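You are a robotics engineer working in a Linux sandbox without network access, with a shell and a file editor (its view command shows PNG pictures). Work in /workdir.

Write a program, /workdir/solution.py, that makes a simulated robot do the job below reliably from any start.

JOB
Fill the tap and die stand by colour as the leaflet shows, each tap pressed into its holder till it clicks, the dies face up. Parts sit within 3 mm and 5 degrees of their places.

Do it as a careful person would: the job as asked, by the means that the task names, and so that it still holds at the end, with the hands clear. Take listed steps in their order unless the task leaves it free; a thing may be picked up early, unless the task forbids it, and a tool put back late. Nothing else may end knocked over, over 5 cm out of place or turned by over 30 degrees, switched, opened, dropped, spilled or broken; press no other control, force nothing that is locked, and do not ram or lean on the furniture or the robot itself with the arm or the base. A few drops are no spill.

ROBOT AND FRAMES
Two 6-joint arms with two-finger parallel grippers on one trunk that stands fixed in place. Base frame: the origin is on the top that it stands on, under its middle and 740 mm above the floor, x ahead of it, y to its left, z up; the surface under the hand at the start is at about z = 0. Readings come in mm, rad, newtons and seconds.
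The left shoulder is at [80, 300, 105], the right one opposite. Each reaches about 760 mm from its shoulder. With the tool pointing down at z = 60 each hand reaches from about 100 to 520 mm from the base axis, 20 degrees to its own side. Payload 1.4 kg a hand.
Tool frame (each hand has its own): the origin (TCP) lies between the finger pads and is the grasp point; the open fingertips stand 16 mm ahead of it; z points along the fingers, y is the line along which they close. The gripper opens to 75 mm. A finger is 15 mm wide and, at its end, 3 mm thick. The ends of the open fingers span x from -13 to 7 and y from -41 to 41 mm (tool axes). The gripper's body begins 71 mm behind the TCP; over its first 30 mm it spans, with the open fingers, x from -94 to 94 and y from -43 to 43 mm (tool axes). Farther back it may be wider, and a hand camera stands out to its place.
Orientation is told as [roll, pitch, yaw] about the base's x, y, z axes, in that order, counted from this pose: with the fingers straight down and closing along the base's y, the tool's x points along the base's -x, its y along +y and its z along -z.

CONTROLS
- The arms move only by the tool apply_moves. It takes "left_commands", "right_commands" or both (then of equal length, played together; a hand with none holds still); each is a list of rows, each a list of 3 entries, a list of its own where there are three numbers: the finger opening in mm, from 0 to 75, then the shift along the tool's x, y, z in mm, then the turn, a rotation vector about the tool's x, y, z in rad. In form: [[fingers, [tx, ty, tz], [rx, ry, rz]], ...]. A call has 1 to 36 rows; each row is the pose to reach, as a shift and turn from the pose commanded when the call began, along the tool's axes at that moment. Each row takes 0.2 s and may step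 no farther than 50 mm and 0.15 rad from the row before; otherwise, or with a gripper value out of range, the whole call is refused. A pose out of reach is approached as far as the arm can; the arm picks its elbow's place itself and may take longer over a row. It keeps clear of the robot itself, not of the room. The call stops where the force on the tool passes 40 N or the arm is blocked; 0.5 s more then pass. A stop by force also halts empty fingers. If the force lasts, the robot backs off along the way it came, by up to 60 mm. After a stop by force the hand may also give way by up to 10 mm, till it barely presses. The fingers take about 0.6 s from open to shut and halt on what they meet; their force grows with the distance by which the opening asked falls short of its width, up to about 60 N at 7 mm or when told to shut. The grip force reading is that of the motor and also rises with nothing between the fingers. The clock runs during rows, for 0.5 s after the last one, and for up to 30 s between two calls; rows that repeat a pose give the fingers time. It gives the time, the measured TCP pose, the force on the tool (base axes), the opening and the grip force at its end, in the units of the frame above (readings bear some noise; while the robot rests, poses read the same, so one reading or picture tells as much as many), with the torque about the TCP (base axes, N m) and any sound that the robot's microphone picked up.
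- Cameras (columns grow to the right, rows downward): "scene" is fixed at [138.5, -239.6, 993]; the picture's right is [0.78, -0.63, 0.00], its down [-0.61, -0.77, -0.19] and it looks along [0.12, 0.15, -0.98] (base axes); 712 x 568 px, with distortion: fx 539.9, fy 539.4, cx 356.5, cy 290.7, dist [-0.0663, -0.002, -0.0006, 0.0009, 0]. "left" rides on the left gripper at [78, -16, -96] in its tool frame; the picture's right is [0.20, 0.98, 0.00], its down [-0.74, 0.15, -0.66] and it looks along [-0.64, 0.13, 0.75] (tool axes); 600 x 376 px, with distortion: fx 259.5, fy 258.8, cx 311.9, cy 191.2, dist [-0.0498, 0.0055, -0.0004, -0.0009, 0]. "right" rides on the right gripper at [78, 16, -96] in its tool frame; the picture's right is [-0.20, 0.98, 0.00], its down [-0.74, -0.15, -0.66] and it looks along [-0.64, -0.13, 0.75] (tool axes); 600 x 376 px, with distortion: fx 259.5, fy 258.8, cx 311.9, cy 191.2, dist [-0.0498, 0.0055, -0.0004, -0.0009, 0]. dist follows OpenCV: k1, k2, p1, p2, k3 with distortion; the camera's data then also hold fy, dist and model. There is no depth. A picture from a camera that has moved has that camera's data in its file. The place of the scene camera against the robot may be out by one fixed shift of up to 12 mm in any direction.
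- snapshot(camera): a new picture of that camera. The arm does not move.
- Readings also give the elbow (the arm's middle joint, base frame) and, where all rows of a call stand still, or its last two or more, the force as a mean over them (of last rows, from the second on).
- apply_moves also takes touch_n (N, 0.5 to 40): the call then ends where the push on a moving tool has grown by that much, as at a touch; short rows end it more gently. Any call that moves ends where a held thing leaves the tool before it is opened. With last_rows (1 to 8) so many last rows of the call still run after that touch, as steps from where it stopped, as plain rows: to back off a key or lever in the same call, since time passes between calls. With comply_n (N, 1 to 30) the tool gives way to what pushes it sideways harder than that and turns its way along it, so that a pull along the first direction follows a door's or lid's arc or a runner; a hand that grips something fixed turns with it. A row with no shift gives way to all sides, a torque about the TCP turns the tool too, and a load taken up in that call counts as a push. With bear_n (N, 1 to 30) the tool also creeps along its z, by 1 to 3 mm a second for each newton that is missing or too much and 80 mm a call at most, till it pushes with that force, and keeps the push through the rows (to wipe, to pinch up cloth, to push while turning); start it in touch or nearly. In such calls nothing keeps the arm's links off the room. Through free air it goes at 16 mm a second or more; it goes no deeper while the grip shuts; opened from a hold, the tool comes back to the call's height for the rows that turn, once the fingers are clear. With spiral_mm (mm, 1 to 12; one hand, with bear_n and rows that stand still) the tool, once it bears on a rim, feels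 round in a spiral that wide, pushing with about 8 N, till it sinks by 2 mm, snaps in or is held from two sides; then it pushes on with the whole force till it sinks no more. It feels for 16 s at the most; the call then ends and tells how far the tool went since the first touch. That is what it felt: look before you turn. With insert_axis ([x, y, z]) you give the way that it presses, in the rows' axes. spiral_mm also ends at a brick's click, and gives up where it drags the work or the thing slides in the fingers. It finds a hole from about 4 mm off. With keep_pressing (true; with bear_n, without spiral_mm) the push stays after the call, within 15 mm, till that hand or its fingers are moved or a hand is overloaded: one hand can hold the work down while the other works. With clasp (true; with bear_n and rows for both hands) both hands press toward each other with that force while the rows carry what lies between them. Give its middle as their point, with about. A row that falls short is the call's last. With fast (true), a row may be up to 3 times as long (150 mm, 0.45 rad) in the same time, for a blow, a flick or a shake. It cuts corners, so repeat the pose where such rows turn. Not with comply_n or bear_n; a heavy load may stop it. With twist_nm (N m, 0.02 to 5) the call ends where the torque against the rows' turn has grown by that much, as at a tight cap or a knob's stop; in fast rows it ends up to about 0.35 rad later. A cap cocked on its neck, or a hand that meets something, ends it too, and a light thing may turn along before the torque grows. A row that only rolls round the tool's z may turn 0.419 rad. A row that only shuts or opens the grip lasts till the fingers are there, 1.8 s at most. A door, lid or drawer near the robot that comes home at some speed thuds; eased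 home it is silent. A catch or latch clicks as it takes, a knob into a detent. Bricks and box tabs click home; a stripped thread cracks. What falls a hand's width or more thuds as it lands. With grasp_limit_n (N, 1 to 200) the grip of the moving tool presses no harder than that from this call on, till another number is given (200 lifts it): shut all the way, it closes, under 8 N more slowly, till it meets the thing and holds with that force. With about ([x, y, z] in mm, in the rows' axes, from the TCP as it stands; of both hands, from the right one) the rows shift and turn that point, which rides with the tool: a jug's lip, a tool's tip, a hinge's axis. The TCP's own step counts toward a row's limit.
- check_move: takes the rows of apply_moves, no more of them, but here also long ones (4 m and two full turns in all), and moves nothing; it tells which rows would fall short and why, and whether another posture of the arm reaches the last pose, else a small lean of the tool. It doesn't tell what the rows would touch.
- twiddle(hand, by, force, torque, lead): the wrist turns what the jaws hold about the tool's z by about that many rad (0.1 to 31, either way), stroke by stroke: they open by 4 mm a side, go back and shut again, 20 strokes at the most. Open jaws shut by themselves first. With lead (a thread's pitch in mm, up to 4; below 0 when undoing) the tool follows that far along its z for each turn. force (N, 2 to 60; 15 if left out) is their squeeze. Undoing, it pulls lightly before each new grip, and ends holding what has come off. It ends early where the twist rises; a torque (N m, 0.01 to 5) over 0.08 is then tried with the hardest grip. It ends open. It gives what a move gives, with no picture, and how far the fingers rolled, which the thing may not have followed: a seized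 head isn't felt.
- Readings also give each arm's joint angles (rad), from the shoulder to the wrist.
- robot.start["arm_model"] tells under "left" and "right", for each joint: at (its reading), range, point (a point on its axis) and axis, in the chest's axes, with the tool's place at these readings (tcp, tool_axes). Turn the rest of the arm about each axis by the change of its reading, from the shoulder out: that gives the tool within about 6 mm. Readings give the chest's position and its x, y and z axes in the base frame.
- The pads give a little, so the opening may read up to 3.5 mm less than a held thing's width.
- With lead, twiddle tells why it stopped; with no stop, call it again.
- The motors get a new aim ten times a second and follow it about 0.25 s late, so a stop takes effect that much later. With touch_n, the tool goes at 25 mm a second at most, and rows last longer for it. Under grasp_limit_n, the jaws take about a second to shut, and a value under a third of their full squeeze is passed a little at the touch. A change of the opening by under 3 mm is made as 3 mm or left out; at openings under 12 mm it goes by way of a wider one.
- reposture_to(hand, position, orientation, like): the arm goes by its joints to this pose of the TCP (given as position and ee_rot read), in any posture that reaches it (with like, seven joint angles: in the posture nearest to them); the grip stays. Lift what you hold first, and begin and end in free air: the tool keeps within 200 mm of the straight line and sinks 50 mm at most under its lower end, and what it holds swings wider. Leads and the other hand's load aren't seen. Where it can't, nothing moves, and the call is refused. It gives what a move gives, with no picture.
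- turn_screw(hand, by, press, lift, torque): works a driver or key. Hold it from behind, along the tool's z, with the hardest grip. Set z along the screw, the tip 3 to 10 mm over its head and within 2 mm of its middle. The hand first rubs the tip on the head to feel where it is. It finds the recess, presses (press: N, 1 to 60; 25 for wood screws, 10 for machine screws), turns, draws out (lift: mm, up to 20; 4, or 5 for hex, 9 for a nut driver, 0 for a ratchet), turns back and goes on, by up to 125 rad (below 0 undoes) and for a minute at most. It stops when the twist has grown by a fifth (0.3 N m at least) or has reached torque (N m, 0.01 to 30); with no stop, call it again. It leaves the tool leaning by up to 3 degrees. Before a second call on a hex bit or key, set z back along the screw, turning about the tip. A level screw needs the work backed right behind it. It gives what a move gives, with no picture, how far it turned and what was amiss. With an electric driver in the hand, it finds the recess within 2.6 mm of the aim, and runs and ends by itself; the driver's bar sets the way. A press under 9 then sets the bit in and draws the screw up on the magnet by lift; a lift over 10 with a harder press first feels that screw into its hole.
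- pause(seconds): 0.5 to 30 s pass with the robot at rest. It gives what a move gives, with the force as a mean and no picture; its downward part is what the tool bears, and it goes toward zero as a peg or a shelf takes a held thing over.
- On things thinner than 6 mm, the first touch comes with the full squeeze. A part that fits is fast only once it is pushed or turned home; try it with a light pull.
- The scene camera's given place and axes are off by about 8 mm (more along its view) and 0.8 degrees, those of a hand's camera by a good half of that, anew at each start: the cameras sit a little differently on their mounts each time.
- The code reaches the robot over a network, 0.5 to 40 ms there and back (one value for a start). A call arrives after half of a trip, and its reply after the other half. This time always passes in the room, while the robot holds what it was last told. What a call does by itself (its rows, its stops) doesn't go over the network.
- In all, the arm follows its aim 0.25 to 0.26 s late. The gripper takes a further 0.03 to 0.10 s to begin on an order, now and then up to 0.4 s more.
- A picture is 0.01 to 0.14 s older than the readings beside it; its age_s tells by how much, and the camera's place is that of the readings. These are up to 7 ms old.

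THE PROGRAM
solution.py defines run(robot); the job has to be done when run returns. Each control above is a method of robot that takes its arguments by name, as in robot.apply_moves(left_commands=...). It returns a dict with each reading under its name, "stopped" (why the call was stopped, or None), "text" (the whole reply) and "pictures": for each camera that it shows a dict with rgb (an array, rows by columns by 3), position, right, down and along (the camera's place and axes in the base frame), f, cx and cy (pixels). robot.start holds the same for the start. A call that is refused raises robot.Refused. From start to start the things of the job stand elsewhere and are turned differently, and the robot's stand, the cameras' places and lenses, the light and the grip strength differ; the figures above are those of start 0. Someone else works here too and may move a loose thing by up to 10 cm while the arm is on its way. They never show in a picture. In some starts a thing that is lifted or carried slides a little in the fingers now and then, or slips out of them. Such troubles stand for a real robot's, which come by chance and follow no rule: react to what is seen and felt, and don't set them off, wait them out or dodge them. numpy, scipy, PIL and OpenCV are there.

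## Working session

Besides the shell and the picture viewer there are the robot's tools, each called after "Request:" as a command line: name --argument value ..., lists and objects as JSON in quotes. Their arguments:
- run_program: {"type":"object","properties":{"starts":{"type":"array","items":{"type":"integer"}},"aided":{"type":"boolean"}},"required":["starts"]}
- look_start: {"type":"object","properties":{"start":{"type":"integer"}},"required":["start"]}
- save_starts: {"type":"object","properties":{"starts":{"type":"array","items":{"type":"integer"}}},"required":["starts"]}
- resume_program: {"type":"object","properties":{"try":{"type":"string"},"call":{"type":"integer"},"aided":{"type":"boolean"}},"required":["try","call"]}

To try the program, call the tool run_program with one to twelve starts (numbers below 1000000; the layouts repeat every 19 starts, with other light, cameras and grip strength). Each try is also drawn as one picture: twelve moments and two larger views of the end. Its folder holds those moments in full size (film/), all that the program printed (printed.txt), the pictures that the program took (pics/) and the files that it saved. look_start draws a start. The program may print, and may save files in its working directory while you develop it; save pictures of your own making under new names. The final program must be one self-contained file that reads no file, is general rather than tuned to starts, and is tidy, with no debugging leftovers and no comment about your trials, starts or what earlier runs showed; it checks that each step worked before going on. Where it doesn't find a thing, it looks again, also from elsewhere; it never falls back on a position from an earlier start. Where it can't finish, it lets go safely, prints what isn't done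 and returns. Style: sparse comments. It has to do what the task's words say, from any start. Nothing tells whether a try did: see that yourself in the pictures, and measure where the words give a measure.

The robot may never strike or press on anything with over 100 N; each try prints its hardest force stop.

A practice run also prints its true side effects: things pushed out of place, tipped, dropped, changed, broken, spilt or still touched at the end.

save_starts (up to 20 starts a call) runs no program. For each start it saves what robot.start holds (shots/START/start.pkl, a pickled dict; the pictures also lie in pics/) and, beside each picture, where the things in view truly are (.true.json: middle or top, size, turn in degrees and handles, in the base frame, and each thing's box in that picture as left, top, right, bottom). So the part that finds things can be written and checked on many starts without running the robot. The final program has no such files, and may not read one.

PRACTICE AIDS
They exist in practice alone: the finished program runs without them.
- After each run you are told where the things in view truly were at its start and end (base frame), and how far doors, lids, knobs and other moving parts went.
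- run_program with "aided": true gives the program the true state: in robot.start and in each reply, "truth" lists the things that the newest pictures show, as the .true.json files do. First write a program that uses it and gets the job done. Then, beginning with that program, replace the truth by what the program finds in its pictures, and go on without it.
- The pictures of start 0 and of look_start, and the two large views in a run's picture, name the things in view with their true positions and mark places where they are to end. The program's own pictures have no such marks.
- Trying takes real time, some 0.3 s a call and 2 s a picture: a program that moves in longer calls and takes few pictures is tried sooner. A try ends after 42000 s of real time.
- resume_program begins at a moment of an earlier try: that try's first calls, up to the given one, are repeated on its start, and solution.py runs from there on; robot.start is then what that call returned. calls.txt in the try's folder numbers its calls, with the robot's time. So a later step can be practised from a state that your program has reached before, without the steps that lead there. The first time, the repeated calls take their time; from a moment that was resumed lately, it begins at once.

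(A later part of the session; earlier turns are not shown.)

```bash
cd /workdir && cat src/b_vision.py
```

```text
# ---------------------------------------------------------------- pictures

YELLOW, RED, GREEN, BLUE, TABLE, WOOD, STEEL, LIGHT = range(8)


def ramp(x, a, b):
    return np.clip((x - a) / (b - a), 0, 1)


def colour_maps(rgb):
    """Per pixel, how much it looks like each material, after white balance."""
    log, value = np.log(rgb + 8), rgb.max(2)
    rg, gb = log[..., 0] - log[..., 1], log[..., 1] - log[..., 2]
    neutral = (np.abs(rg) < 0.16) & (np.abs(gb - 0.05) < 0.17) & (gb - rg < 0.3) & (value > 80) & (value < 245)
    cast = (np.median(rg[neutral]), np.median(gb[neutral])) if neutral.sum() > 1000 else (0, 0.06)
    rg, gb, lit = rg - float(cast[0]), gb - float(cast[1]), ramp(value, 14, 28)
    yellow = ramp(gb - 1.4 * np.abs(rg), 0.1, 0.8)
    red = ramp(rg - 0.45 * np.maximum(gb, 0), 0.05, 0.55)
    green = ramp(np.minimum(-rg, 1.5 * gb), 0.4, 0.9)
    blue = ramp(-rg - gb - 2 * np.maximum(gb, 0), 0.15, 0.9)
    table = ramp(np.minimum(-rg, 2 * gb), 0.06, 0.16) * (1 - green)
    wood = ramp(np.minimum(rg, gb), 0.1, 0.27) * ramp(np.maximum(red, yellow), 0.8, 0.3)
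    steel = ramp(np.hypot(rg, gb), 0.24, 0.08) * ramp(value, 45, 70)
    return np.array([m * lit for m in (yellow, red, green, blue, table, wood, steel)] + [log.mean(2) * 1.5], np.float32)


def sample(image, uv, smooth=cv2.INTER_LINEAR):
    shape = uv.shape[:-1]
    uv = np.clip(uv, -3e4, 3e4).astype(np.float32).reshape(-1, shape[-1], 2)
    out = cv2.remap(image, uv, None, smooth, borderMode=cv2.BORDER_REPLICATE)
    return out.reshape(shape + image.shape[2:])


class View:
    """One picture with the pose of its camera."""

    def __init__(self, picture):
        self.rgb = cv2.GaussianBlur(np.asarray(picture["rgb"], np.float32), (0, 0), 0.7)
        self.maps = colour_maps(self.rgb)
        self.size = np.array(self.rgb.shape[1::-1])
        self.focal = np.array([picture["f"], picture.get("fy", picture["f"])], float)
        self.centre = np.array([picture["cx"], picture["cy"]], float)
        self.dist = np.array(picture.get("dist", np.zeros(5)), float)
        axes = np.array([picture["right"], picture["down"], picture["along"]], float).T
        self.T = pose(Rotation.from_matrix(axes).as_matrix(), picture["position"])
        self.open = np.ones(self.rgb.shape[:2], np.uint8)
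        self.source, self.state, self.plan = None, None, (None,)

    @property
    def eye(self):
        return self.T[:3, 3]

    def project(self, P, T=None):
        T = self.T if T is None else T
        X = (np.asarray(P, float) - T[:3, 3]) @ T[:3, :3]
        z = np.maximum(X[..., 2], 1e-3)
        x, y = X[..., 0] / z, X[..., 1] / z
        r2 = np.minimum(x * x + y * y, 4)
        k1, k2, p1, p2, k3 = self.dist
        g = 1 + r2 * (k1 + r2 * (k2 + r2 * k3))
        return np.stack([x * g + 2 * p1 * x * y + p2 * (r2 + 2 * x * x),
                         y * g + 2 * p2 * x * y + p1 * (r2 + 2 * y * y)], -1) * self.focal + self.centre

    def sees(self, uv, border=3):
        ok = ((uv >= border) & (uv < self.size - 1 - border)).all(-1)
        ij = np.where(ok[..., None], uv, 0).round().astype(int)
        return ok & (self.open[ij[..., 1], ij[..., 0]] > 0)

    def without(self, hulls):
        """The same picture with some convex bodies masked."""
        view = copy.copy(self)
        view.open, view.plan = self.open.copy(), (None,)
        for P in hulls:
            if ((P - self.eye) @ self.T[:3, 2]).min() > 30:
                cv2.fillConvexPoly(view.open, cv2.convexHull(self.project(P).round().astype(np.int32)), 0)
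        return view

    def kind_at(self, kind, uv):
        uv = np.clip(uv, 0, self.size - 1.001)
        uv[..., 1] += kind * self.size[1]
        return sample(self.maps.reshape(-1, self.size[0]), uv)

    def scale(self, p):
        """Pixels per millimetre at a point."""
        return self.focal[0] / max((p - self.eye) @ self.T[:3, 2], 20.0)


# ---------------------------------------------------------------- shapes

def edges(P, along, out, kind, side=1):
    """Rows of edge samples: point, tangent, outward way, material, and the side it lies on (0: any step in colour)."""
    rows = np.empty((len(P), 11))
    rows[:, :3], rows[:, 3:6], rows[:, 6:9], rows[:, 9], rows[:, 10] = P, along, out, kind, side
    return rows


def line(a, b, out, kind, n, side=1):
    a, b = np.array(a, float), np.array(b, float)
    f = 0.1 + 0.8 * np.arange(n)[:, None] / max(n - 1, 1)
    return edges(a + (b - a) * f, unit(b - a), out, kind, side)


@functools.cache
def spokes(n):
    a = (np.arange(n) + 0.5) * 2 * np.pi / n
    out = np.c_[np.cos(a), np.sin(a), np.zeros(n)]
    return out, cross(UP, out)


def circle(centre, r, kind, n, side=1):
    out, along = spokes(n)
    return edges(centre + r * out, along, out, kind, side)


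def rectangle(centre, hx, hy, kind, nx, ny):
    c = np.array(centre, float)
    return np.vstack([line(c + (s * hx, -hy, 0), c + (s * hx, hy, 0), (s, 0, 0), kind, ny) for s in (1, -1)]
                     + [line(c + (-hx, s * hy, 0), c + (hx, s * hy, 0), (0, s, 0), kind, nx) for s in (1, -1)])


def limbs(eye, r, z0, z1, kind, n):
    spread = np.arccos(min(r / max(np.hypot(eye[0], eye[1]), 1e-6), 1.0))
    if spread < 0.5:
        return np.zeros((0, 11))
    rows = []
    for a in np.arctan2(eye[1], eye[0]) + np.array([spread, -spread]):
        out = np.array([np.cos(a), np.sin(a), 0])
        rows.append(line(r * out + UP * z0, r * out + UP * z1, out, kind, n))
    return np.vstack(rows)


def facing(rows, eye):
    return ((eye - rows[:, :3]) * rows[:, 6:9]).sum(1) > 0


def blocked(P, eye, r, z0, z1):
    """Whether an upright cylinder lies between the points and the eye."""
    d = eye - P
    a, b = np.maximum((d[:, :2] ** 2).sum(1), 1e-9), (P[:, :2] * d[:, :2]).sum(1)
    disc = b * b - a * ((P[:, :2] ** 2).sum(1) - r * r)
    root = np.sqrt(np.maximum(disc, 0))
    dz = np.where(np.abs(d[:, 2]) < 1e-6, 1e-6, d[:, 2])
    t0, t1 = (z0 - P[:, 2]) / dz, (z1 - P[:, 2]) / dz
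    first = np.maximum(np.maximum((-b - root) / a, np.minimum(t0, t1)), 0)
    return (disc > 0) & (first < np.minimum(np.minimum((-b + root) / a, np.maximum(t0, t1)), 1))


def drum(eye, r, z0, z1, kind, n, m, side=1):
    """The silhouette of a cylinder."""
    rows = [limbs(eye, r, z0, z1, kind, m)]
    for z, way in ((z1, 1), (z0, -1)):
        rim = circle(UP * z, r, kind, n)
        rows.append(rim[facing(rim, eye) != ((eye[2] - z) * way > 0)])
        rows[-1][:, 8] = way
    rows = np.vstack(rows)
    rows[:, 10] = side
    return rows


def stripe(eye, r, z0, z1, kind, n):
    """Both edges of a painted band, where it faces the eye."""
    rows = []
    for z, way in ((z1, 1), (z0, -1)):
        rim = circle(UP * z, r, kind, n)
        rim = rim[(unit(eye - rim[:, :3]) * rim[:, 6:9]).sum(1) > 0.35]
        rim[:, 6:9] = UP * way
        rows.append(rim)
    return np.vstack(rows)


PAD = np.array([0.0, 0.0, 12.0])


def toe(tilt):
    """How far the fingertips reach below the pad's point."""
    return 4 * np.cos(tilt) + max(6 * np.sin(tilt), -11 * np.sin(tilt))


class Part:
    """A round part, with its origin in the middle of its foot."""

    def __init__(self, colour):
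        self.colour, self.name = colour, COLOURS[colour] + " " + type(self).__name__.lower()

    def grasp(self, T, R):
        """The tool's pose, turned by R, that takes the part at T."""
        tilt = np.arctan2(-R[2, 0], -R[2, 2])
        waist, bite = self.bite(T, tilt)
        p = at(T, UP * (self.height / 2 if endwise(R.T @ T[:3, :3]) else waist))
        return pose(R, np.r_[p[:2], max(p[2] - bite, 1.0) + toe(tilt)] - R @ PAD)

    def span(self, held):
        """The widest that the part is between the fingers."""
        return self.height if endwise(held) else 2 * self.radius

    def laid(self, x, y, z, yaw, sag=0):
        """The pose on its side, with the marked spot over (x, y) and the foot dipping by the angle sag."""
        T = pose(rot(UP * yaw) @ rot([0, np.pi / 2 - sag, 0]))
        return shifted(T, (x, y, z - self.lowest(T)) - T[:3, 2] * (1, 1, 0) * self.mark)

    def lowest(self, T):
        return T[2, 3] + min(T[2, 2] * end - r * norm(T[:2, 2]) for r, *ends in self.solids for end in ends)

    def likeness(self, view, T):
        return 1.0

    def visible(self, rows, eye):
        rows = np.vstack(rows)
        for r, z0, z1 in self.solids:
            rows = rows[~blocked(rows[:, :3], eye, r - 0.5, z0 + 0.5, z1 - 0.5)]
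        return rows


class Die(Part):
    rest, depth, sags, turn_step = 0.0, 4.0, (0.0,), np.inf

    def __init__(self, colour):
        super().__init__(colour)
        self.radius, self.height = ((15, 11), (19, 14), (22.5, 18), (27.5, 22))[colour]
        self.solids, self.mark, self.slim = [(self.radius, 0, self.height)], self.height / 2, self.radius
        self.weight = 6.3e-5 * np.pi * self.radius ** 2 * self.height
        self.spot = STEEL, self.height, np.array([0.65, 0.9, 1.15, 1.5]) * self.radius
        self.place = np.array([-17.5, Stand.COLUMNS[colour], Stand.height - self.depth])

    def bite(self, T, tilt):
        return self.mark, 8 if lying(T) else self.mark - max(5, 0.37 * self.height) + 2 * abs(tilt)

    def outline(self, eye):
        r, middle = self.radius, self.height / 2
        way = np.sign(eye[2] - middle)
        far = circle(UP * (middle + way * (middle - 0.5)), r - 0.4, STEEL, 48)
        near = circle(UP * (middle + way * (middle - 1.0)), r, LIGHT, 48)
        band = stripe(eye, r + 0.1, middle - 2, middle + 2, self.colour, 32)
        if abs(eye[2] - middle) - middle > 0.22 * norm(eye):
            return np.vstack([far[~facing(far, eye)], near[facing(near, eye)], band])
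        under = circle(UP * (middle - way * (middle - 0.7)), r - 0.3, LIGHT, 24, 0)
        return np.vstack([band, limbs(eye, r, middle - 2, middle + 2, self.colour, 4), under[facing(under, eye)]])


class Holder(Part):
    radius, slim, height, mark, weight = 19.0, 19.0, 46.0, 30.0, 1.5
    rest, depth, sags, turn_step = 0.0, 20.0, (0.0, 0.3, -np.pi / 2), 0.3
    solids = [(12.2, 0, 20), (18.9, 21, 38.5), (13, 38.5, 45.4)]

    def __init__(self, colour):
        super().__init__(colour)
        self.spot = colour, 28.0, (0, 17, 32, 45)
        self.place = np.array([42.5, Stand.COLUMNS[colour], Stand.height - self.depth])

    def bite(self, T, tilt):
        return self.mark, 6

    def outline(self, eye):
        nose, lip = drum(eye, 13, 41, 45.3, STEEL, 32, 0), circle(UP * 45.2, 13, LIGHT, 32)
        stub = drum(eye, 12.2, 0.5, 19, LIGHT, 24, 5, -1)
        rows = [drum(eye, 18.95, 21.3, 38.4, self.colour, 40, 6), nose[nose[:, 2] > 44], stub[stub[:, 2] < 18.5]]
        rows = self.visible(rows + [lip[facing(lip, eye) & (eye[2] > 46 + 0.4 * norm(eye))]], eye)
        # Between the fingers its top is shaded, so any step in colour has to do.
        rows[(rows[:, 2] > 38) & (norm(eye - UP * self.mark) < 150), 10] = 0
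        return rows


class Tap(Part):
    rest, depth, mark, sags, turn_step = 5.0, 24.0, 50.5, (0.02,), 0.17

    def __init__(self, colour):
        super().__init__(colour)
        self.radius, self.slim, self.height = ((5, 4.9, 88), (7, 5.5, 98), (8.5, 7, 112), (10.5, 7.9, 118))[colour]
        self.solids = [(self.slim, 0, self.height - 32), (self.radius, self.height - 32, self.height)]
        self.weight = 7.5e-5 * np.pi * self.slim ** 2 * self.height
        self.spot = colour, 55.0, (0, 4, 14, 24), 6
        self.place = np.array([42.5, Stand.COLUMNS[colour], Stand.height - Holder.depth + Holder.height - self.depth])
        self.ring = (47.2, 46.8, 48.2, 48.8)[colour]

    def bite(self, T, tilt):
        return 66 if lying(T) else self.height - 16, 9

    def outline(self, eye):
        r, z0, z1 = self.slim + 0.1, self.ring, self.ring + 5.6
        sides = limbs(eye, self.slim, 16, z0, LIGHT, 8)
        sides[:, 10] = 0
        return np.vstack([stripe(eye, r, z0, z1, self.colour, 24), limbs(eye, r, z0 + 0.5, z1 - 0.5, self.colour, 4), sides])

    def likeness(self, view, T):
        """Whether there is metal on both sides of the ring: smooth below it and fluted above."""
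        across = unit(cross(T[:3, 2], view.eye - T[:3, 3])) * self.slim * np.linspace(-0.7, 0.7, 7)[:, None]
        along = np.array([[18], [self.height - 27]]) + np.arange(0, 23, 2)
        uv = view.project(at(T, UP * along[..., None])[:, :, None] + across)
        light = view.kind_at(LIGHT, uv)
        rough = np.abs(np.diff(light, 2, 2)).mean((1, 2)) + np.abs(np.diff(light, 1, 1)).mean((1, 2))
        other = np.max([view.kind_at(kind, uv[:, :, 2:5]) for kind in (TABLE, WOOD, self.colour)], 0).mean((1, 2)).max()
        self.dbg = rough, other  #D
        return ramp(other, 0.8, 0.3) * (0.6 + 0.4 * ramp(rough[1] / (rough[0] + 0.01), 0.6, 1.5) * view.sees(uv).mean())


class Plinth:
    """The stand or the rack, as far as it hides the foot of a part in it."""
    solids, height = [(40, 0, 25)], 27


class Stand:
    COLUMNS = (102.0, 37.0, -30.0, -102.0)
    name, solids, height, half = "stand", (), 26.0, np.array([69.2, 140.1])

    def label(self, colour):
        return np.array([-57.15, self.COLUMNS[colour], self.height])

    def outline(self, eye):
        rim = rectangle(UP * self.height, *self.half, WOOD, 16, 32)
        rows = [rim[~facing(rim, eye)]]
        for colour, y in enumerate(self.COLUMNS):
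            rows += [circle((42.45, y, self.height), 12.85, LIGHT, 20, -1), rectangle(self.label(colour), 8.2, 22.2, colour, 3, 8)]
        return np.vstack(rows)


# ---------------------------------------------------------------- edge fitting

def pixel_normals(view, T, rows):
    p = view.project(at(T, rows[:, :3]))
    t = unit(view.project(at(T, rows[:, :3] + 0.3 * rows[:, 3:6])) - p)
    n = np.c_[t[:, 1], -t[:, 0]]
    way = ((view.project(at(T, rows[:, :3] + 0.3 * rows[:, 6:9])) - p) * n).sum(1)
    return p, n * np.where(way < 0, -1, 1)[:, None]


def exposed(view, shape, T, others=()):
    rows = shape.outline(at(inv(T), view.eye))
    P = at(T, rows[:, :3])
    keep = view.sees(view.project(P))
    for other, where in others:
        aside = norm(cross(where[:3, 3] - T[:3, 3], unit(view.eye - T[:3, 3])))
        if isinstance(shape, Part) and aside > other.height + shape.height + 30:
            continue
        back = inv(where)
        for r, z0, z1 in other.solids:
            keep &= ~blocked(at(back, P), at(back, view.eye), r + 2, z0 - 1, z1 + 2)
    return rows[keep], keep.mean() if len(keep) else 0.0


def contrast(view, rows, p, n, step):
    """How well the pixels p separate each sample's material from its surroundings, 0 to 1."""
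    kind, side = rows[:, 9].astype(int), rows[:, 10]
    inner, outer = p - step * n, p + step * n
    inside = view.kind_at(kind, inner)
    rise = side * (inside - view.kind_at(kind, outer))
    if not side.all() or YELLOW in kind:
        drop = np.log((sample(view.rgb, inner) + 8) / (sample(view.rgb, outer) + 8))
        # Shaded wood looks yellow too, but is darker than the paint.
        rise = np.where(kind == YELLOW, np.maximum(rise, inside * (drop[..., 1] - 0.1)), rise)
        rise = np.where(side, rise, 1.5 * norm(drop))
    return np.clip(rise, 0, 1)


def trace(view, T, rows, reach):
    p, n = pixel_normals(view, T, rows)
    s = np.arange(-reach - 1, reach + 1.01, 0.5)
    G = p + n * s[:, None, None]
    colour = sample(view.rgb, G, cv2.INTER_CUBIC)
    slope, s = np.linalg.norm(colour[2:] - colour[:-2], axis=-1), s[1:-1]
    fitting = contrast(view, rows, G[1:-1], n, 1.5)
    peak = (slope[1:-1] >= slope[:-2]) & (slope[1:-1] >= slope[2:])
    merit = (np.sqrt(slope) * fitting * np.exp(-0.5 * (s[:, None] / reach) ** 2))[1:-1] * peak
    j, i = merit.argmax(0) + 1, np.arange(len(p))
    a, b, c = slope[j - 1, i], slope[j, i], slope[j + 1, i]
    offset = s[j] + 0.25 * np.clip((a - c) / np.minimum(a - 2 * b + c, -1e-6), -1, 1)
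    weight = ramp(fitting[j, i], 0.08, 0.3) * ramp(b, 2, 6) * (merit.max(0) > 0)
    return p + n * offset[:, None], n, weight


def scan(view, shape, T, shifts, others=()):
    """How well a picture shows a shape's edges, for each shift of its pose."""
    rows = exposed(view, shape, T, others)[0]
    if len(rows) < 8:
        return np.zeros(len(shifts))
    p = view.project(at(T, rows[:, :3]) + shifts[:, None])
    return (np.sqrt(contrast(view, rows, p, pixel_normals(view, T, rows)[1], 2.0)) * view.sees(p)).mean(1)


def best_shift(view, shape, T, shifts, others=()):
    return shifted(T, shifts[np.argmax(scan(view, shape, T, shifts, others) - 0.03 * norm(shifts) / norm(shifts).max())])


def disc(radius, step):
    g = np.arange(-int(radius / step), int(radius / step) + 1) * step
    P = np.stack(np.meshgrid(g, g, [0.0]), -1).reshape(-1, 3)
    return P[np.linalg.norm(P, axis=1) <= radius]


class Fit:
    """Pose of a shape from its edges in a picture; spread is the prior's sigma in the shape's own axes."""

    def __init__(self, view, shape, T, spread, others=(), reaches=(5, 3, 2)):
        spread = np.asarray(spread, float)
        prior = np.linalg.inv(np.diag(spread ** 2) if spread.ndim == 1 else spread)
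        start, x = T, np.zeros(6)
        self.T, self.info, self.support, self.count, self.shown = T, np.zeros((6, 6)), 0.0, 0, 0.0
        self.view, self.camera, self.shape = view, view.T, shape
        for reach in reaches:
            rows, self.shown = exposed(view, shape, self.T, others)
            if len(rows) < 8:
                self.support = self.count = 0.0
                return
            q, n, w = trace(view, self.T, rows, reach)
            P, sigma = rows[:, :3], 0.4 * np.sqrt(max(len(rows) / 25, 1))
            for _ in range(4):
                p = view.project(at(self.T, P + 1e-4 * np.eye(4, 3, -1)[:, None]))
                e, slope = ((p[0] - q) * n).sum(1), ((p[1:] - p[0]) * n).sum(2).T * 1e4
                A = np.hstack([cross(P, slope), slope])
                k = w / (1 + (e / (0.25 * reach)) ** 2) / sigma ** 2
                self.info = A.T @ (A * k[:, None])
                x = x - np.linalg.solve(self.info + prior, A.T @ (k * e) + prior @ x)
                self.T = nudged(start, x)
            good = (np.abs(((view.project(at(self.T, P)) - q) * n).sum(1)) < 1.0) * w
            self.support, self.count = good.mean(), good.sum()


class Fingers:
    """Outline of the two fingers in the tool frame."""
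    INNER = np.array([[6, 0, 16], [-4.7, 0, 16.2], [-14.2, 0, 6], [-21.9, 0, -4], [-31.7, 0, -18], [-41.8, 0, -32]])
    OUTER = np.array([[6, 2.6, 16], [6.7, 7, -11.5], [7.2, 19.2, -42]])
    SECTIONS = (14.5, -5, 3), (7, -13, 4), (-3, -21, 6), (-14, -29, 9), (-28, -43, 14), (-44, -66, 20), (-60, -95, 26)

    def __init__(self, gap):
        self.gap = gap

    def outline(self, eye):
        rows = []
        for s in (1, -1):
            inner, outer = (V * (1, s, 1) + (0, s * self.gap / 2, 0) for V in (self.INNER, self.OUTER))
            rows += [line(a, b, (-1, -s, 1), LIGHT, n, -1) for a, b, n in zip(inner, inner[1:], (4, 5, 5, 6, 6))]
            rows += [line(a, b, (0, s, 0), LIGHT, n, -1) for a, b, n in zip(outer, outer[1:], (12, 18))]
            rows.append(line(inner[0], outer[0], UP, LIGHT, 2, -1))
        return np.vstack(rows)

    def hulls(self):
        tip = [(x, y, 16) for x in (6, -5) for y in (0, 2.6)]
        waist = [(x, y, -11.5) for x in (7, -28) for y in (0, 7)]
        root = [(x, y, z) for x, z in ((7, -42), (5, -54), (-15, -80), (-60, -55)) for y in (0, 26)]
        parts = [np.array(V) * (1, s, 1) + (0, s * self.gap / 2, 0) for V in (tip + waist, waist + root) for s in (1, -1)]
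        wide = max(self.gap / 2 + 28, 52)
        return parts + [np.array([(x, y, z) for x in (-8, -90) for y in (-wide, wide) for z in (-60, -110)])]

    def balls(self):
        out = []
        for z, back, thick in self.SECTIONS:
            r = thick / 2
            for x in np.linspace(back + r, 7 - r, int((7 - back) / (r + 8)) + 1):
                out += [(x, s * (self.gap / 2 + r), z, r) for s in (1, -1)]
        return out


# ---------------------------------------------------------------- searching a picture

FIELD = np.mgrid[-70:740:3, -720:460:3, 0:1].astype(float)[..., 0].transpose(1, 2, 0)


def annulus(inner, outer):
    g = np.arange(-int(outer / 3), int(outer / 3) + 1) * 3
    d = np.hypot(*np.meshgrid(g, g))
    K = ((d >= inner) & (d <= outer)).astype(np.float32)
    return K / K.sum()


def patches(view, kind, z, radii, lonely=1):
    """Over the bench at height z, how well the picture shows a patch of one material, of about the given size."""
    key = z, view.T.tobytes()
    if view.plan[0] != key:
        P = FIELD + UP * z
        uv, ahead = view.project(P), (P - view.eye) @ view.T[:3, 2]
        view.plan = key, uv, view.sees(uv) & (ahead > 0.55 * np.linalg.norm(P - view.eye, axis=-1)) & (view.focal[0] > 0.4 * ahead)
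    plan = sample(view.maps[kind], view.plan[1]) * view.plan[2]
    return cv2.filter2D(plan, -1, annulus(*radii[:2])) - lonely * cv2.filter2D(plan, -1, annulus(*radii[2:]))


def peaks(score, places, count, allowed):
    i, j = np.nonzero((score >= cv2.dilate(score, np.ones((9, 9)))) & allowed)
    out = []
    for p in places[i, j][np.argsort(-score[i, j])]:
        if len(out) < count and all(norm(p - o) > 20 for o in out):
            out.append(p)
    return out


def spots(view, kind, z, radii, lonely=1, count=3, allowed=True):
    score = patches(view, kind, z, radii, lonely)
    return peaks(score, FIELD, count, (score > 0.1 + 0.1 / lonely) & allowed)


@functools.cache
def attitudes(step):
    """Turns that lead a part's axis every way, about a step apart."""
    return [rot(UP * yaw) @ rot([0, lean, 0]) for lean in np.linspace(0, np.pi, 2 * int(np.pi / 2 / step) + 1)
            for yaw in np.linspace(0, 2 * np.pi, int(2 * np.pi * np.sin(lean) / step) + 1, endpoint=False)]


def find_stand(view, stand):
    """The stand's best fit in a picture, starting from pairs of its labels."""
    labels = [spots(view, c, stand.height, (0, 8, 32, 45), count=5) for c in range(4)]
    guesses = []
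    for a, b in itertools.combinations(range(4), 2):
        for p, q in itertools.product(labels[a], labels[b]):
            if 0.75 < np.linalg.norm(p - q) / (stand.COLUMNS[a] - stand.COLUMNS[b]) < 1.3:
                T = flat(0, 0, 0, np.arctan2(q[0] - p[0], p[1] - q[1]))
                T = shifted(T, (p + q - at(T, stand.label(a) + stand.label(b))) * (0.5, 0.5, 0))
                uv = view.project(at(T, [(x, y, stand.height) for x in (-30, 0, 20) for y in range(-120, 121, 30)]))
                near = sum(any(np.linalg.norm((at(T, stand.label(c)) - p)[:2]) < 22 for p in labels[c]) for c in range(4))
                guesses.append((near + 4 * (view.kind_at(WOOD, uv) * view.sees(uv)).mean(), T))
    fits = []
    for _, T in sorted(guesses, key=lambda g: -g[0])[:3]:
        T = Fit(view, stand, T, [0.05] * 3 + [15] * 3, reaches=(10, 8, 5)).T
        fits.append(Fit(view, stand, T, [0.05] * 3 + [15] * 3))
    return max(fits, key=lambda f: f.count, default=None)
```

```bash
cd /workdir && cat src/f_plan.py src/d_space.py; cat dev/t78.py dev/t77.py dev/e16.py tmp/cfg.py
```

```text
# ---------------------------------------------------------------- planning

class Move:
    """One way to carry a part: the arm, its grasp and the part's pose in the hand, and where the part is put."""

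    def __init__(self, cost, arm, grasp, held, target):
        self.cost, self.arm, self.grasp, self.held, self.target = cost, arm, grasp, held, target


def opening(shape, held):
    return shape.span(held) + 18


def backed(T, distance):
    return shifted(T, -distance * T[:3, 2])


class Planner:
    TILTS = np.radians([-42, -37, -30, -20, -10, 0, 10, 20, 27, 32, 36, 40, 44, 48])
    TURNS = np.radians([0] + [s * a for a in range(12, 121, 12) for s in (1, -1)])
    LEVERS = np.array([420, 420, 330, 230, 190, 100])
    APPROACH, HOVER = 45.0, 14.0

    def __init__(self, bench):
        self.bench, self.random = bench, np.random.default_rng(0)
        self.failed, self.known = [], {}

    def clearance(self, arm, Q, gap, held=None, skip=(), onto=None):
        """For each posture, the distances to things around and to what lies beneath; at a grasp, the other arm is parked."""
        bench, hand = self.bench, np.s_[:, :-Arm.LINK_BALLS]
        C, r = arm.balls(Q, gap, held)
        near = np.minimum(bench.ground.distance(C), norm(C[..., :2]) - 50)
        for shape, thing in bench.things.items():
            if shape not in skip:
                close = (norm(C[..., :2] - thing.T[:2, 3]) < shape.height + 90) & (C[..., 2] < 240)
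                near[close] = np.minimum(near[close], part_distance(C[close], shape, thing.T))
        if bench.rack is not None:
            near = np.minimum(near, box_distance(C, bench.rack, bench.RACK_HALF, bench.RACK_HEIGHT))
        for a, b, radius in arm.bones(Q):
            near[hand] = np.minimum(near[hand], line_distance(C[hand], a, b) - radius + 6)
        for other in bench.arms:
            if other is not arm:
                q = other.chain.ik(other.parking) if onto else other.posture
                centres, radii = other.balls(q[None], 75)
                for p, radius in zip(centres[0, -Arm.UPPER_BALLS:], radii[-Arm.UPPER_BALLS:] + 25):
                    near = np.minimum(near, norm(C - p) - radius)
                near = np.minimum(near, norm(C - at(other.chain.fk(q), (-25, 0, -35))) - 95)
                for a, b, radius in other.bones(q[None]):
                    near = np.minimum(near, line_distance(C, a, b) - radius)
        table, stand = C[..., 2] + (0 if onto else -30), box_distance(C, bench.stand.T, Stand.half, Stand.height)
        if onto:
            (stand if onto == "stand" else table)[:, :-Arm.BODY_BALLS] += 15
        return (near - r).min(1), (np.minimum(table, stand) - r).min(1)

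    def costs(self, arm, lines, gap, skip, onto):
        """What each line of tool poses costs: infinite where it is out of reach or touches something."""
        costs, reached, Q = np.full(len(lines), np.inf), [], []
        for i, line in enumerate(lines):
            postures = arm.chain.postures(line)
            margin = min(map(arm.chain.margin, postures)) if len(postures) == len(line) else 0
            if margin > 0.06:
                q = postures[0]
                swing = (14 if onto == "stand" else 2) * (q[4] - np.pi / 2) ** 2
                past_mast = 5 * ramp(q[0], 1.4, 1.8)
                costs[i] = 10 * np.exp(-margin / 0.08) + 0.8 * q[5] ** 2 + swing + 10 * np.exp(-q[2] / 0.3) + past_mast
                reached.append(i)
                Q += postures
        if reached:
            clear = np.minimum(*self.clearance(arm, np.array(Q), gap, None, skip, onto)).reshape(len(reached), -1).min(1)
            costs[reached] += np.where(clear > 1, 50 * np.exp(-np.maximum(clear, 0) / 5), np.inf)
        return costs

    def lift(self, shape, T):
        """How far a part has to rise to be free of its seat."""
        seated = upright(T) and (self.bench.on_stand(T[:3, 3]) or isinstance(shape, Tap))
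        return shape.depth + self.HOVER if seated else self.HOVER

    def line(self, shape, T, G):
        """The tool's poses round a grasp G of a part at T: there, on the way in, and lifted."""
        raised = shifted(G, UP * self.lift(shape, T))
        return [G, raised, backed(G, self.APPROACH / 3), backed(G, self.APPROACH * 2 / 3), backed(G, self.APPROACH)]

    def hidden(self, shape, T, eyes):
        """What it costs that other parts stand between each eye and a part."""
        mark = at(T, UP * shape.mark)
        P, room = mark + (eyes - mark)[:, None] * np.linspace(0.15, 0.85, 12)[:, None], np.full(len(eyes), 100.0)
        for other, where in self.bench.others(shape):
            if norm(where[:2, 3] - mark[:2]) < 150:
                room = np.minimum(room, part_distance(P, other, where).min(1))
        return 4 * ramp(room, 9, 1)

    def best_line(self, arm, shape, T, tool_pose):
        """The cheapest of the tool's poses at a part, over all headings that its lie allows."""
        onto = "stand" if self.bench.on_stand(T[:3, 3]) else "table"

        def price(yaws):
            poses = [tool_pose(yaw) for yaw in yaws]
            costs = self.costs(arm, [self.line(shape, T, G) for G in poses], opening(shape, inv(poses[0]) @ T), [shape], onto)
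            eyes = np.array([(backed(G, back) @ arm.mount)[:3, 3] for G in poses for back in (0, 30)])
            costs += self.hidden(shape, T, eyes).reshape(-1, 2).sum(1)
            for G in self.failed:
                costs += [40 * np.exp(-norm(rotvec(G[:3, :3].T @ H[:3, :3])) / 0.2 - norm((G - H)[:3, 3]) / 20) for H in poses]
            return costs.min(), yaws[costs.argmin()]

        if lying(T):
            cost, yaw = price(np.arctan2(T[1, 2], T[0, 2]) + np.array([0, np.pi]))
        else:
            d = T[:2, 3] - arm.chain.base
            cost, yaw = price(np.arctan2(d[1], d[0]) + self.TURNS)
            if 5 < cost < np.inf:
                cost, yaw = price(yaw + np.radians([0, -8, -4, 4, 8]))
        return cost, tool_pose(yaw)

    def grasps(self, arm, shape, T):
        """The best grasp for each tilt; a holder that lies close to something is also taken by its ends."""
        key = arm.side, T.tobytes()
            found = self.known[key] = []
            for turn in (0, np.pi / 2) if norm(T[:2, 3] - arm.chain.base) < 720 else ():
                if turn and not (isinstance(shape, Holder) and lying(T) and sum(cost < 12 for cost, _ in found) < 6):
                    break
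                for tilt in self.TILTS:
                    cost, G = self.best_line(arm, shape, T, lambda yaw: shape.grasp(T, tool_rot(yaw + turn, tilt)))
                    if np.isfinite(cost):
                        found.append((cost + 2 * (tilt - 0.2) ** 2, G))
        return sorted(self.known[key], key=lambda g: g[0])

    def placing(self, arm, shape, held, target):
        """The best tool pose that puts a held part on the target, with the fingers closing level."""
        on_stand, axis = self.bench.on_stand(target[:3, 3]), held[:3, 2]
        tilt = np.arctan2(-axis[0], -axis[2])
        if upright(target) and (abs(tilt) > 1.15 or endwise(held)):
            return np.inf, None
        # On the open bench, a part that is set down a little aslant rights itself.
        lean = (np.clip(tilt, -0.65, 0.8) - tilt) * (upright(target) and not on_stand)
        level = tool_rot(0, 0.2)[0] if endwise(held) else (0, 1, 0)
        grip = inv(pose(frame(level, rot([0, lean, 0]) @ axis), held[:3, 3]))

        def tool_pose(yaw):
            return pose(frame((-np.sin(yaw), np.cos(yaw), 0), target[:3, 2]), target[:3, 3] + UP * shape.radius * abs(lean)) @ grip

        cost, G = self.best_line(arm, shape, target, tool_pose)
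        return cost + 500 * lean ** 2 + ((14 if tilt > 0 else 28) * tilt ** 2 + 40 * tilt ** 4) * on_stand, G

    def direct(self, shape, T, target, limit=np.inf):
        best = Move(limit, None, None, None, target)
        for arm in self.bench.arms:
            if norm(target[:2, 3] - arm.chain.base) < 680:
                for cost, G in self.grasps(arm, shape, T):
                    if cost < best.cost:
                        cost += self.placing(arm, shape, inv(G) @ T, target)[0]
                        if cost < best.cost:
                            best = Move(cost, arm, G, inv(G) @ T, target)
        return best

    def free_spots(self, shape, count=6):
        """Clear places on the bench between the arms, where a part can be set down for a new grasp."""
        bench = self.bench
        P = np.mgrid[90:480:15, -330:260:15, 20:21].reshape(3, -1).T.astype(float)
        room = np.minimum(bench.ground.distance(P), bench.room(P, shape))
        reach = np.array([norm(P[:, :2] - arm.chain.base) for arm in bench.arms])
        merit = np.minimum(room, 75) - 0.15 * np.maximum(reach - 400, 0).sum(0) - 0.5 * np.maximum(220 - reach, 0).sum(0)
        spots = []
        for p in P[np.argsort(-merit)][np.sort(-merit) < 0][:400]:
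            if len(spots) < count and all(norm(p[:2] - s[:2, 3]) > 50 for s in spots):
                spots.append(flat(*p[:2]))
        return [s for s in spots if room[np.argmin(norm(P[:, :2] - s[:2, 3]))] > shape.radius + 12]

    def cheapest(self, shape, T, stations):
        """The best move to any station; these are given with the cost of going on from them."""
        best = Move(np.inf, None, None, None, None)
        for onward, target in sorted(stations, key=lambda s: s[0]):
            if onward + 1 < best.cost:
                move = self.direct(shape, T, target, best.cost - onward)
                if move.arm:
                    best, move.cost = move, move.cost + onward
        return best

    def next_move(self, shape):
        """The next move for a part: home if that is safe, else to a place and a lie from which it gets there."""
        T, stations, self.known = self.bench.things[shape].T, [(0, self.bench.home(shape))], {}
        best = self.cheapest(shape, T, stations)
        if best.cost > 9:
            spots = self.free_spots(shape)
            if not isinstance(shape, Tap):
                stations += [(self.cheapest(shape, spot, stations).cost + 4, spot) for spot in spots]
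                best = self.cheapest(shape, T, stations)
            if not upright(T) and best.cost > 25:
                lies = [shape.laid(*spot[:3, 3], yaw, shape.sags[0]) for spot in spots for yaw in np.arange(12) * np.pi / 6]
                nearest = sorted(stations, key=lambda s: s[0])[:3]
                best = self.cheapest(shape, T, stations + [(self.cheapest(shape, lie, nearest).cost + 12, lie) for lie in lies])
        return best

    def choose(self, shape):
        """The best next move whose grasp the robot allows."""
        for _ in range(12):
            move = self.next_move(shape)
            if not move.arm or all(move.arm.allows(backed(move.grasp, back)) for back in (-7, self.APPROACH)):
                break
            self.failed.append(move.grasp)
        return move

    def spare(self, arm, shape, held):
        """A free place where a held part can be set down."""
        spots = self.free_spots(shape)
        lies = [shape.laid(*spot[:3, 3], yaw, shape.sags[0]) for spot in spots for yaw in np.arange(6) * np.pi / 3]
        return min(spots + lies, key=lambda T: self.placing(arm, shape, held, T)[0] + 100 * lying(T), default=None)

    def vantages(self, arm, point, slopes, distances, turns=(0, 20, -20, 45, -45)):
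        """Clear tool poses from which an arm's camera sees a point."""
        d = point[:2] - arm.chain.base
        for distance, slope, turn in itertools.product(distances, np.radians(slopes), np.radians(turns)):
            heading = np.arctan2(d[1], d[0]) + turn
            R, ray = tool_rot(heading, 1.2 - slope), rot(UP * heading) @ (np.cos(slope), 0, -np.sin(slope))
            T = pose(R, point - distance * ray - R @ arm.mount[:3, 3])
            q = arm.chain.ik(T)
            if arm.chain.margin(q) > 0.1 and np.min(self.clearance(arm, q[None], 75)) > 22:
                yield T

    def route(self, arm, goal, gap, held=None):
        """Corner postures of a clear way to a goal posture, or None; it wants more room the farther it is from its ends."""
        nodes, limits = np.array([arm.posture, goal]), arm.chain.limits
        ends = np.array(self.clearance(arm, nodes, gap, held)) - 2

        def lacking(Q):
            wanted = np.minimum((ends[:, None] + 0.12 * norm((Q[:, None] - nodes[:2]) * self.LEVERS)).min(2), 24)
            clear = np.hstack([self.clearance(arm, part, gap, held) for part in np.array_split(Q, len(Q) // 2000 + 1)])
            return (wanted - clear).max(0) + 100 * (clear[0] < min(3, ends[0].min()))

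        lack = np.full((2, 2), np.nan)
        drawn_in = [arm.chain.ik(arm.lookout(0, radius, z, 0, tilt)) for radius, z, tilt in ((260, 210, 15), (150, 270, 32))]
        for count in (0, 25, 60, 150, 300):
            if count:
                f = self.random.uniform(-0.2, 1.2, (6 * count, 1)).clip(0, 1)
                Q = nodes[0] + f * (goal - nodes[0])
                Q += (self.random.choice(drawn_in, len(Q)) - Q) * self.random.uniform(-0.7, 1, f.shape).clip(0) * (0, 1, 1, 1, 1, 0)
                Q += self.random.normal(0, self.random.uniform(0.05, 0.45, f.shape) * (0.4, 1, 1, 1, 0.5, 0.7))
                Q = np.vstack([arm.came_by, np.clip(Q, limits[:, 0] + 0.1, limits[:, 1] - 0.1)])
                nodes = np.vstack([nodes, Q[lacking(Q) < 0][:count]])
                lack = np.pad(lack, (0, len(nodes) - len(lack)), constant_values=np.nan)
            lengths = norm((nodes[:, None] - nodes) * self.LEVERS)
            linked = lengths <= np.sort(lengths, 1)[:, min(7, len(nodes) - 1), None]
            linked[:2] |= lengths[:2] < (np.inf if count < 100 else 300)
            i, j = np.nonzero(np.triu((linked | linked.T) & np.isnan(lack), 1))
            if len(i):
                steps = (lengths[i, j] / 14).astype(int) + 2
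                along = lacking(np.vstack([np.linspace(nodes[a], nodes[b], n) for a, b, n in zip(i, j, steps)]))
                lack[i, j] = lack[j, i] = np.maximum.reduceat(along, np.cumsum(steps) - steps).clip(0)
            before = dijkstra(np.where(lack < 14, lengths + 60 + 100 * lack, 0), indices=1, return_predecessors=True)[1]
            way = [0]
            while before[way[-1]] >= 0:
                way.append(before[way[-1]])
            self.worst = lack[way[:-1], way[1:]].max() if way[1:] else 100  #D
            if way[1:] and lack[way[:-1], way[1:]].max() <= count / 22:
                return nodes[way[1:]]
        return None


# ---------------------------------------------------------------- free space

class Ground:
    """Heights of whatever stands about unrecognised, from where pictures show bare bench."""
    CELL, TALL = 5.0, 400.0

    def __init__(self):
        self.grid = np.stack(np.meshgrid(np.arange(-60, 780, self.CELL), np.arange(-780, 660, self.CELL), indexing="ij"), -1)
        self.top, self.field = np.full(self.grid.shape[:2], self.TALL), None

    def carve(self, view):
        bare = cv2.morphologyEx((view.maps[TABLE] > 0.6).astype(np.uint8) & view.open, cv2.MORPH_OPEN, np.ones((5, 5), np.uint8))
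        bare = cv2.erode(bare, np.ones((3, 3), np.uint8))
        for z in range(0, 150, 10):
            i, j = np.nonzero(self.top > z)
            P = np.c_[self.grid[i, j], np.full(len(i), z)]
            uv, d = view.project(P), P - view.eye
            ahead, far = d @ view.T[:3, 2], np.linalg.norm(d, axis=1)
            ok = view.sees(uv) & (ahead > 0.55 * far) & (-d[:, 2] > 0.35 * far) & (view.focal[0] > 0.42 * ahead)
            ok[ok] = bare[tuple(uv[ok].round().astype(int).T[::-1])] > 0
            self.top[i[ok], j[ok]] = z
        self.field = None

    def explain(self, T, half, rounding, height=0):
        """Clears the footprint of something that is known by its shape."""
        inside = norm(np.maximum(np.abs((self.grid - T[:2, 3]) @ T[:2, :2]) - half, 0)) < rounding
        self.top[inside] = np.minimum(self.top[inside], height)
        self.field = None

    def near_bare(self, P, reach=35):
        far = ndimage.distance_transform_edt(ndimage.grey_closing(self.top, 3) > 0) * self.CELL
        index = np.moveaxis((P[..., :2] - self.grid[0, 0]) / self.CELL, -1, 0)
        return ndimage.map_coordinates(far, index, order=0, mode="nearest") < reach

    def distance(self, P):
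        if self.field is None:
            top = ndimage.grey_closing(ndimage.grey_opening(self.top, 2), 3)
            # The tall things ahead are the leaflets, which lean back.
            for i in np.nonzero(self.grid[:, 0, 0] > 400)[0]:
                top[i] = np.where(top[i] < self.TALL, top[i], np.minimum(np.maximum(top[i - 1], 15) + 2.3 * self.CELL, top[i]))
            levels = np.arange(0, 300, self.CELL)
            self.field = (ndimage.distance_transform_edt(levels >= top[..., None]) * self.CELL - self.CELL / 2).astype(np.float32)
        index = np.moveaxis((P - (*self.grid[0, 0], 0)) / self.CELL, -1, 0)
        return ndimage.map_coordinates(self.field, index, order=1, mode="nearest")


def box_distance(P, T, half, height):
    d = np.abs(at(inv(T), P) - UP * height / 2) - (*half, height / 2)
    return np.linalg.norm(np.maximum(d, 0), axis=-1) + np.minimum(d.max(-1), 0)


def part_distance(P, shape, T):
    local = at(inv(T), P)
    r, best = np.hypot(local[..., 0], local[..., 1]), np.inf
    for radius, z0, z1 in shape.solids:
        a, b = r - radius, np.abs(local[..., 2] - (z0 + z1) / 2) - (z1 - z0) / 2
        best = np.minimum(best, np.hypot(np.maximum(a, 0), np.maximum(b, 0)) + np.minimum(np.maximum(a, b), 0))
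    return best


def line_distance(P, a, b):
    d = (b - a)[:, None]
    f = np.clip(((P - a[:, None]) * d).sum(-1) / (d * d).sum(-1), 0, 1)
    return np.linalg.norm(P - a[:, None] - f[..., None] * d, axis=-1)
exec(open('/workdir/dev/lib.py').read())
cases=pickle.load(open('/workdir/tmp/fallen.pkl','rb'))
def setup(c):
    job=load_state(c['state']); b=job.bench; s=[s for s in b.shapes if s.name==c['name']][0]; b.things.pop(s,None); b.explain(); views=[]
    for j,cam,pics,reply,seen in c['pics']:
        for a in b.arms: a.read(reply); a.way=np.zeros(6)
        b.robot=type('R',(),{'snapshot':staticmethod(lambda camera:{'pictures':pics})})
        arm=None if cam=='scene' else [a for a in b.arms if a.side==cam][0]
        views.append(b.look(arm) if arm else b.picture())
    return job,b,s,views
if __name__=='__main__' and not sys.argv[0].endswith('t79.py'):
  for i in (map(int,sys.argv[1:]) if sys.argv[1:] else range(len(cases))):
    c=cases[i]; job,b,s,views=setup(c); row=[]; t=time.time()
    for k in [k for k in range(len(views)) if c['pics'][k][1]!='scene'][:6]:
        e=k+1+(k+1<len(views) and c['pics'][k+1][1]=='scene'); m,T=b.locate(views[max(e-3,0):e],s)
        if T is None: row.append('-'); continue
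        d=at(T,UP*s.height/2)-c['centre']; tl=angle(T[:3,2],UP); dt=abs(tl-c['tilt'])
        if isinstance(s,Die): dt=min(dt,abs(180-tl-c['tilt']))
        row.append(('%.2f'%m if norm(d[:2])<32 and dt<15 and abs(d[2])<8 else '(%.2f t%d z%d)'%(m,tl,d[2]) if norm(d[:2])<45 else 'X%.2f'%m)+('' if c['pics'][k][4] else '?'))
    print(i,c['run'][-3:],c['name'],c['centre'],c['tilt'],'|',' '.join(row),'| %ds'%(time.time()-t),flush=True)
exec(open('/workdir/dev/lib.py').read())
# dataset of fallen parts: run, state, name, truth, windows of calls
import re
cases=[]
for d in sorted(sum((glob.glob('/workdir/runs/'+r+'*') for r in sys.argv[1:]),[])):
    log=pickle.load(open(d+'/log.pkl','rb')); L=open(d+'/notes.txt').read().split('\n'); cur=None
    states=sorted(int(f.split('_')[-1][:-4]) for f in glob.glob(d+'/state_*.pkl'))
    for l in L:
        m=re.match(r'\s*(\d+) (\w+) (die|holder|tap) (left|right) \(yaw',l)
        if m: cur=m[2]+' '+m[3]
        m=re.match(r'\s*(\d+) DROP',l)
        if not m: continue
        n=int(m[1]); c,k=cur.split(); tn=c+{'die':' banded die','holder':' tap holder','tap':' ringed tap'}[k]
        snaps=[]; tr=None
        for j in range(n+1,len(log)):
            if log[j][0]!='snapshot': continue
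            if any(re.match(r'\s*%d \w+ (die|holder|tap) (left|right)'%i,x) for i in range(max(n+1,j-6),j) for x in L if '(yaw' in x): break
            t=[t for t in log[j][2]['truth'] if t['name']==tn]
            if t: tr=tr or t[0]
            snaps.append(j)
            if len(snaps)>=9: break
        if not tr: print('no truth',d[-12:],cur); continue
        pics=[]
        for j in snaps:
            i=j
            while log[i][0]!='apply_moves': i-=1
            pics.append((j,log[j][1]['camera'],log[j][2]['pictures'],{k:v for k,v in log[i][2].items() if k.startswith(('left','right'))},any(t['name']==tn for t in log[j][2]['truth'])))
        cases.append(dict(run=d[-12:],state=d+'/state_%d.pkl'%max(s for s in states if s<n),name=cur,centre=np.array(tr['centre']),tilt=tr['tilt'],pics=pics,all=log[snaps[0]][2]['truth']))
        print(len(cases)-1,d[-12:],cur,tr['centre'],tr['tilt'],''.join(p[1][0].upper() if p[4] else p[1][0] for p in pics))
pickle.dump(cases,open('/workdir/tmp/fallen.pkl','wb'))


class Dropper(Recorder):
    """Practice only: opens the fingers once in the first carry of chosen parts."""
    def apply_moves(s, **kw):
        job = s.job; key = list(kw)[0]; rows = kw[key]; call = Recorder.__getattr__(s, 'apply_moves')
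        if job.held and job.held[0].name in s.todo and s.carrying and key.startswith(job.arm.side) and len(rows) > 4:
            s.todo.remove(job.held[0].name); k = int(s.random.integers(2, len(rows)))
            rows = [[min(job.arm.gap + 10, 75) if i >= k else r[0], r[1], r[2]] for i, r in enumerate(rows[:k + 2])]
            rows += [rows[-1]] * 3
            try: r = call(**{key: rows[:36]})
            except s.Refused: return call(**kw)
            r = dict(call(**{key: [[0, [0, 0, 0], [0, 0, 0]]] * 3})); r['stopped'] = 'test drop'
            say('DROP', job.held[0].name, k, len(kw[key]))
            return r
        return call(**kw)


def run(robot):
    global REC
    REC = Dropper(robot); REC.carrying = False
    REC.random = np.random.default_rng(int(abs(robot.start['left_position'][0]) * 1000 + abs(robot.start['right_position'][1]) * 10) + SEED)
    REC.todo = [c + ' ' + k for k, n in KINDS.items() for c in REC.random.choice(COLOURS, n, replace=False)]
    try:
        job = REC.job = Job(REC); travel = job.travel
        def watched(arm, T):
            REC.carrying = True
            try: travel(arm, T)
            finally: REC.carrying = False
        job.travel = watched
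        with contextlib.suppress(Snag): job.work()
        job.finish()
    except Exception: say(traceback.format_exc()); print(traceback.format_exc()[-400:])
    finish()

SEED = 0; KINDS = dict(die=2, holder=2, tap=2)
```

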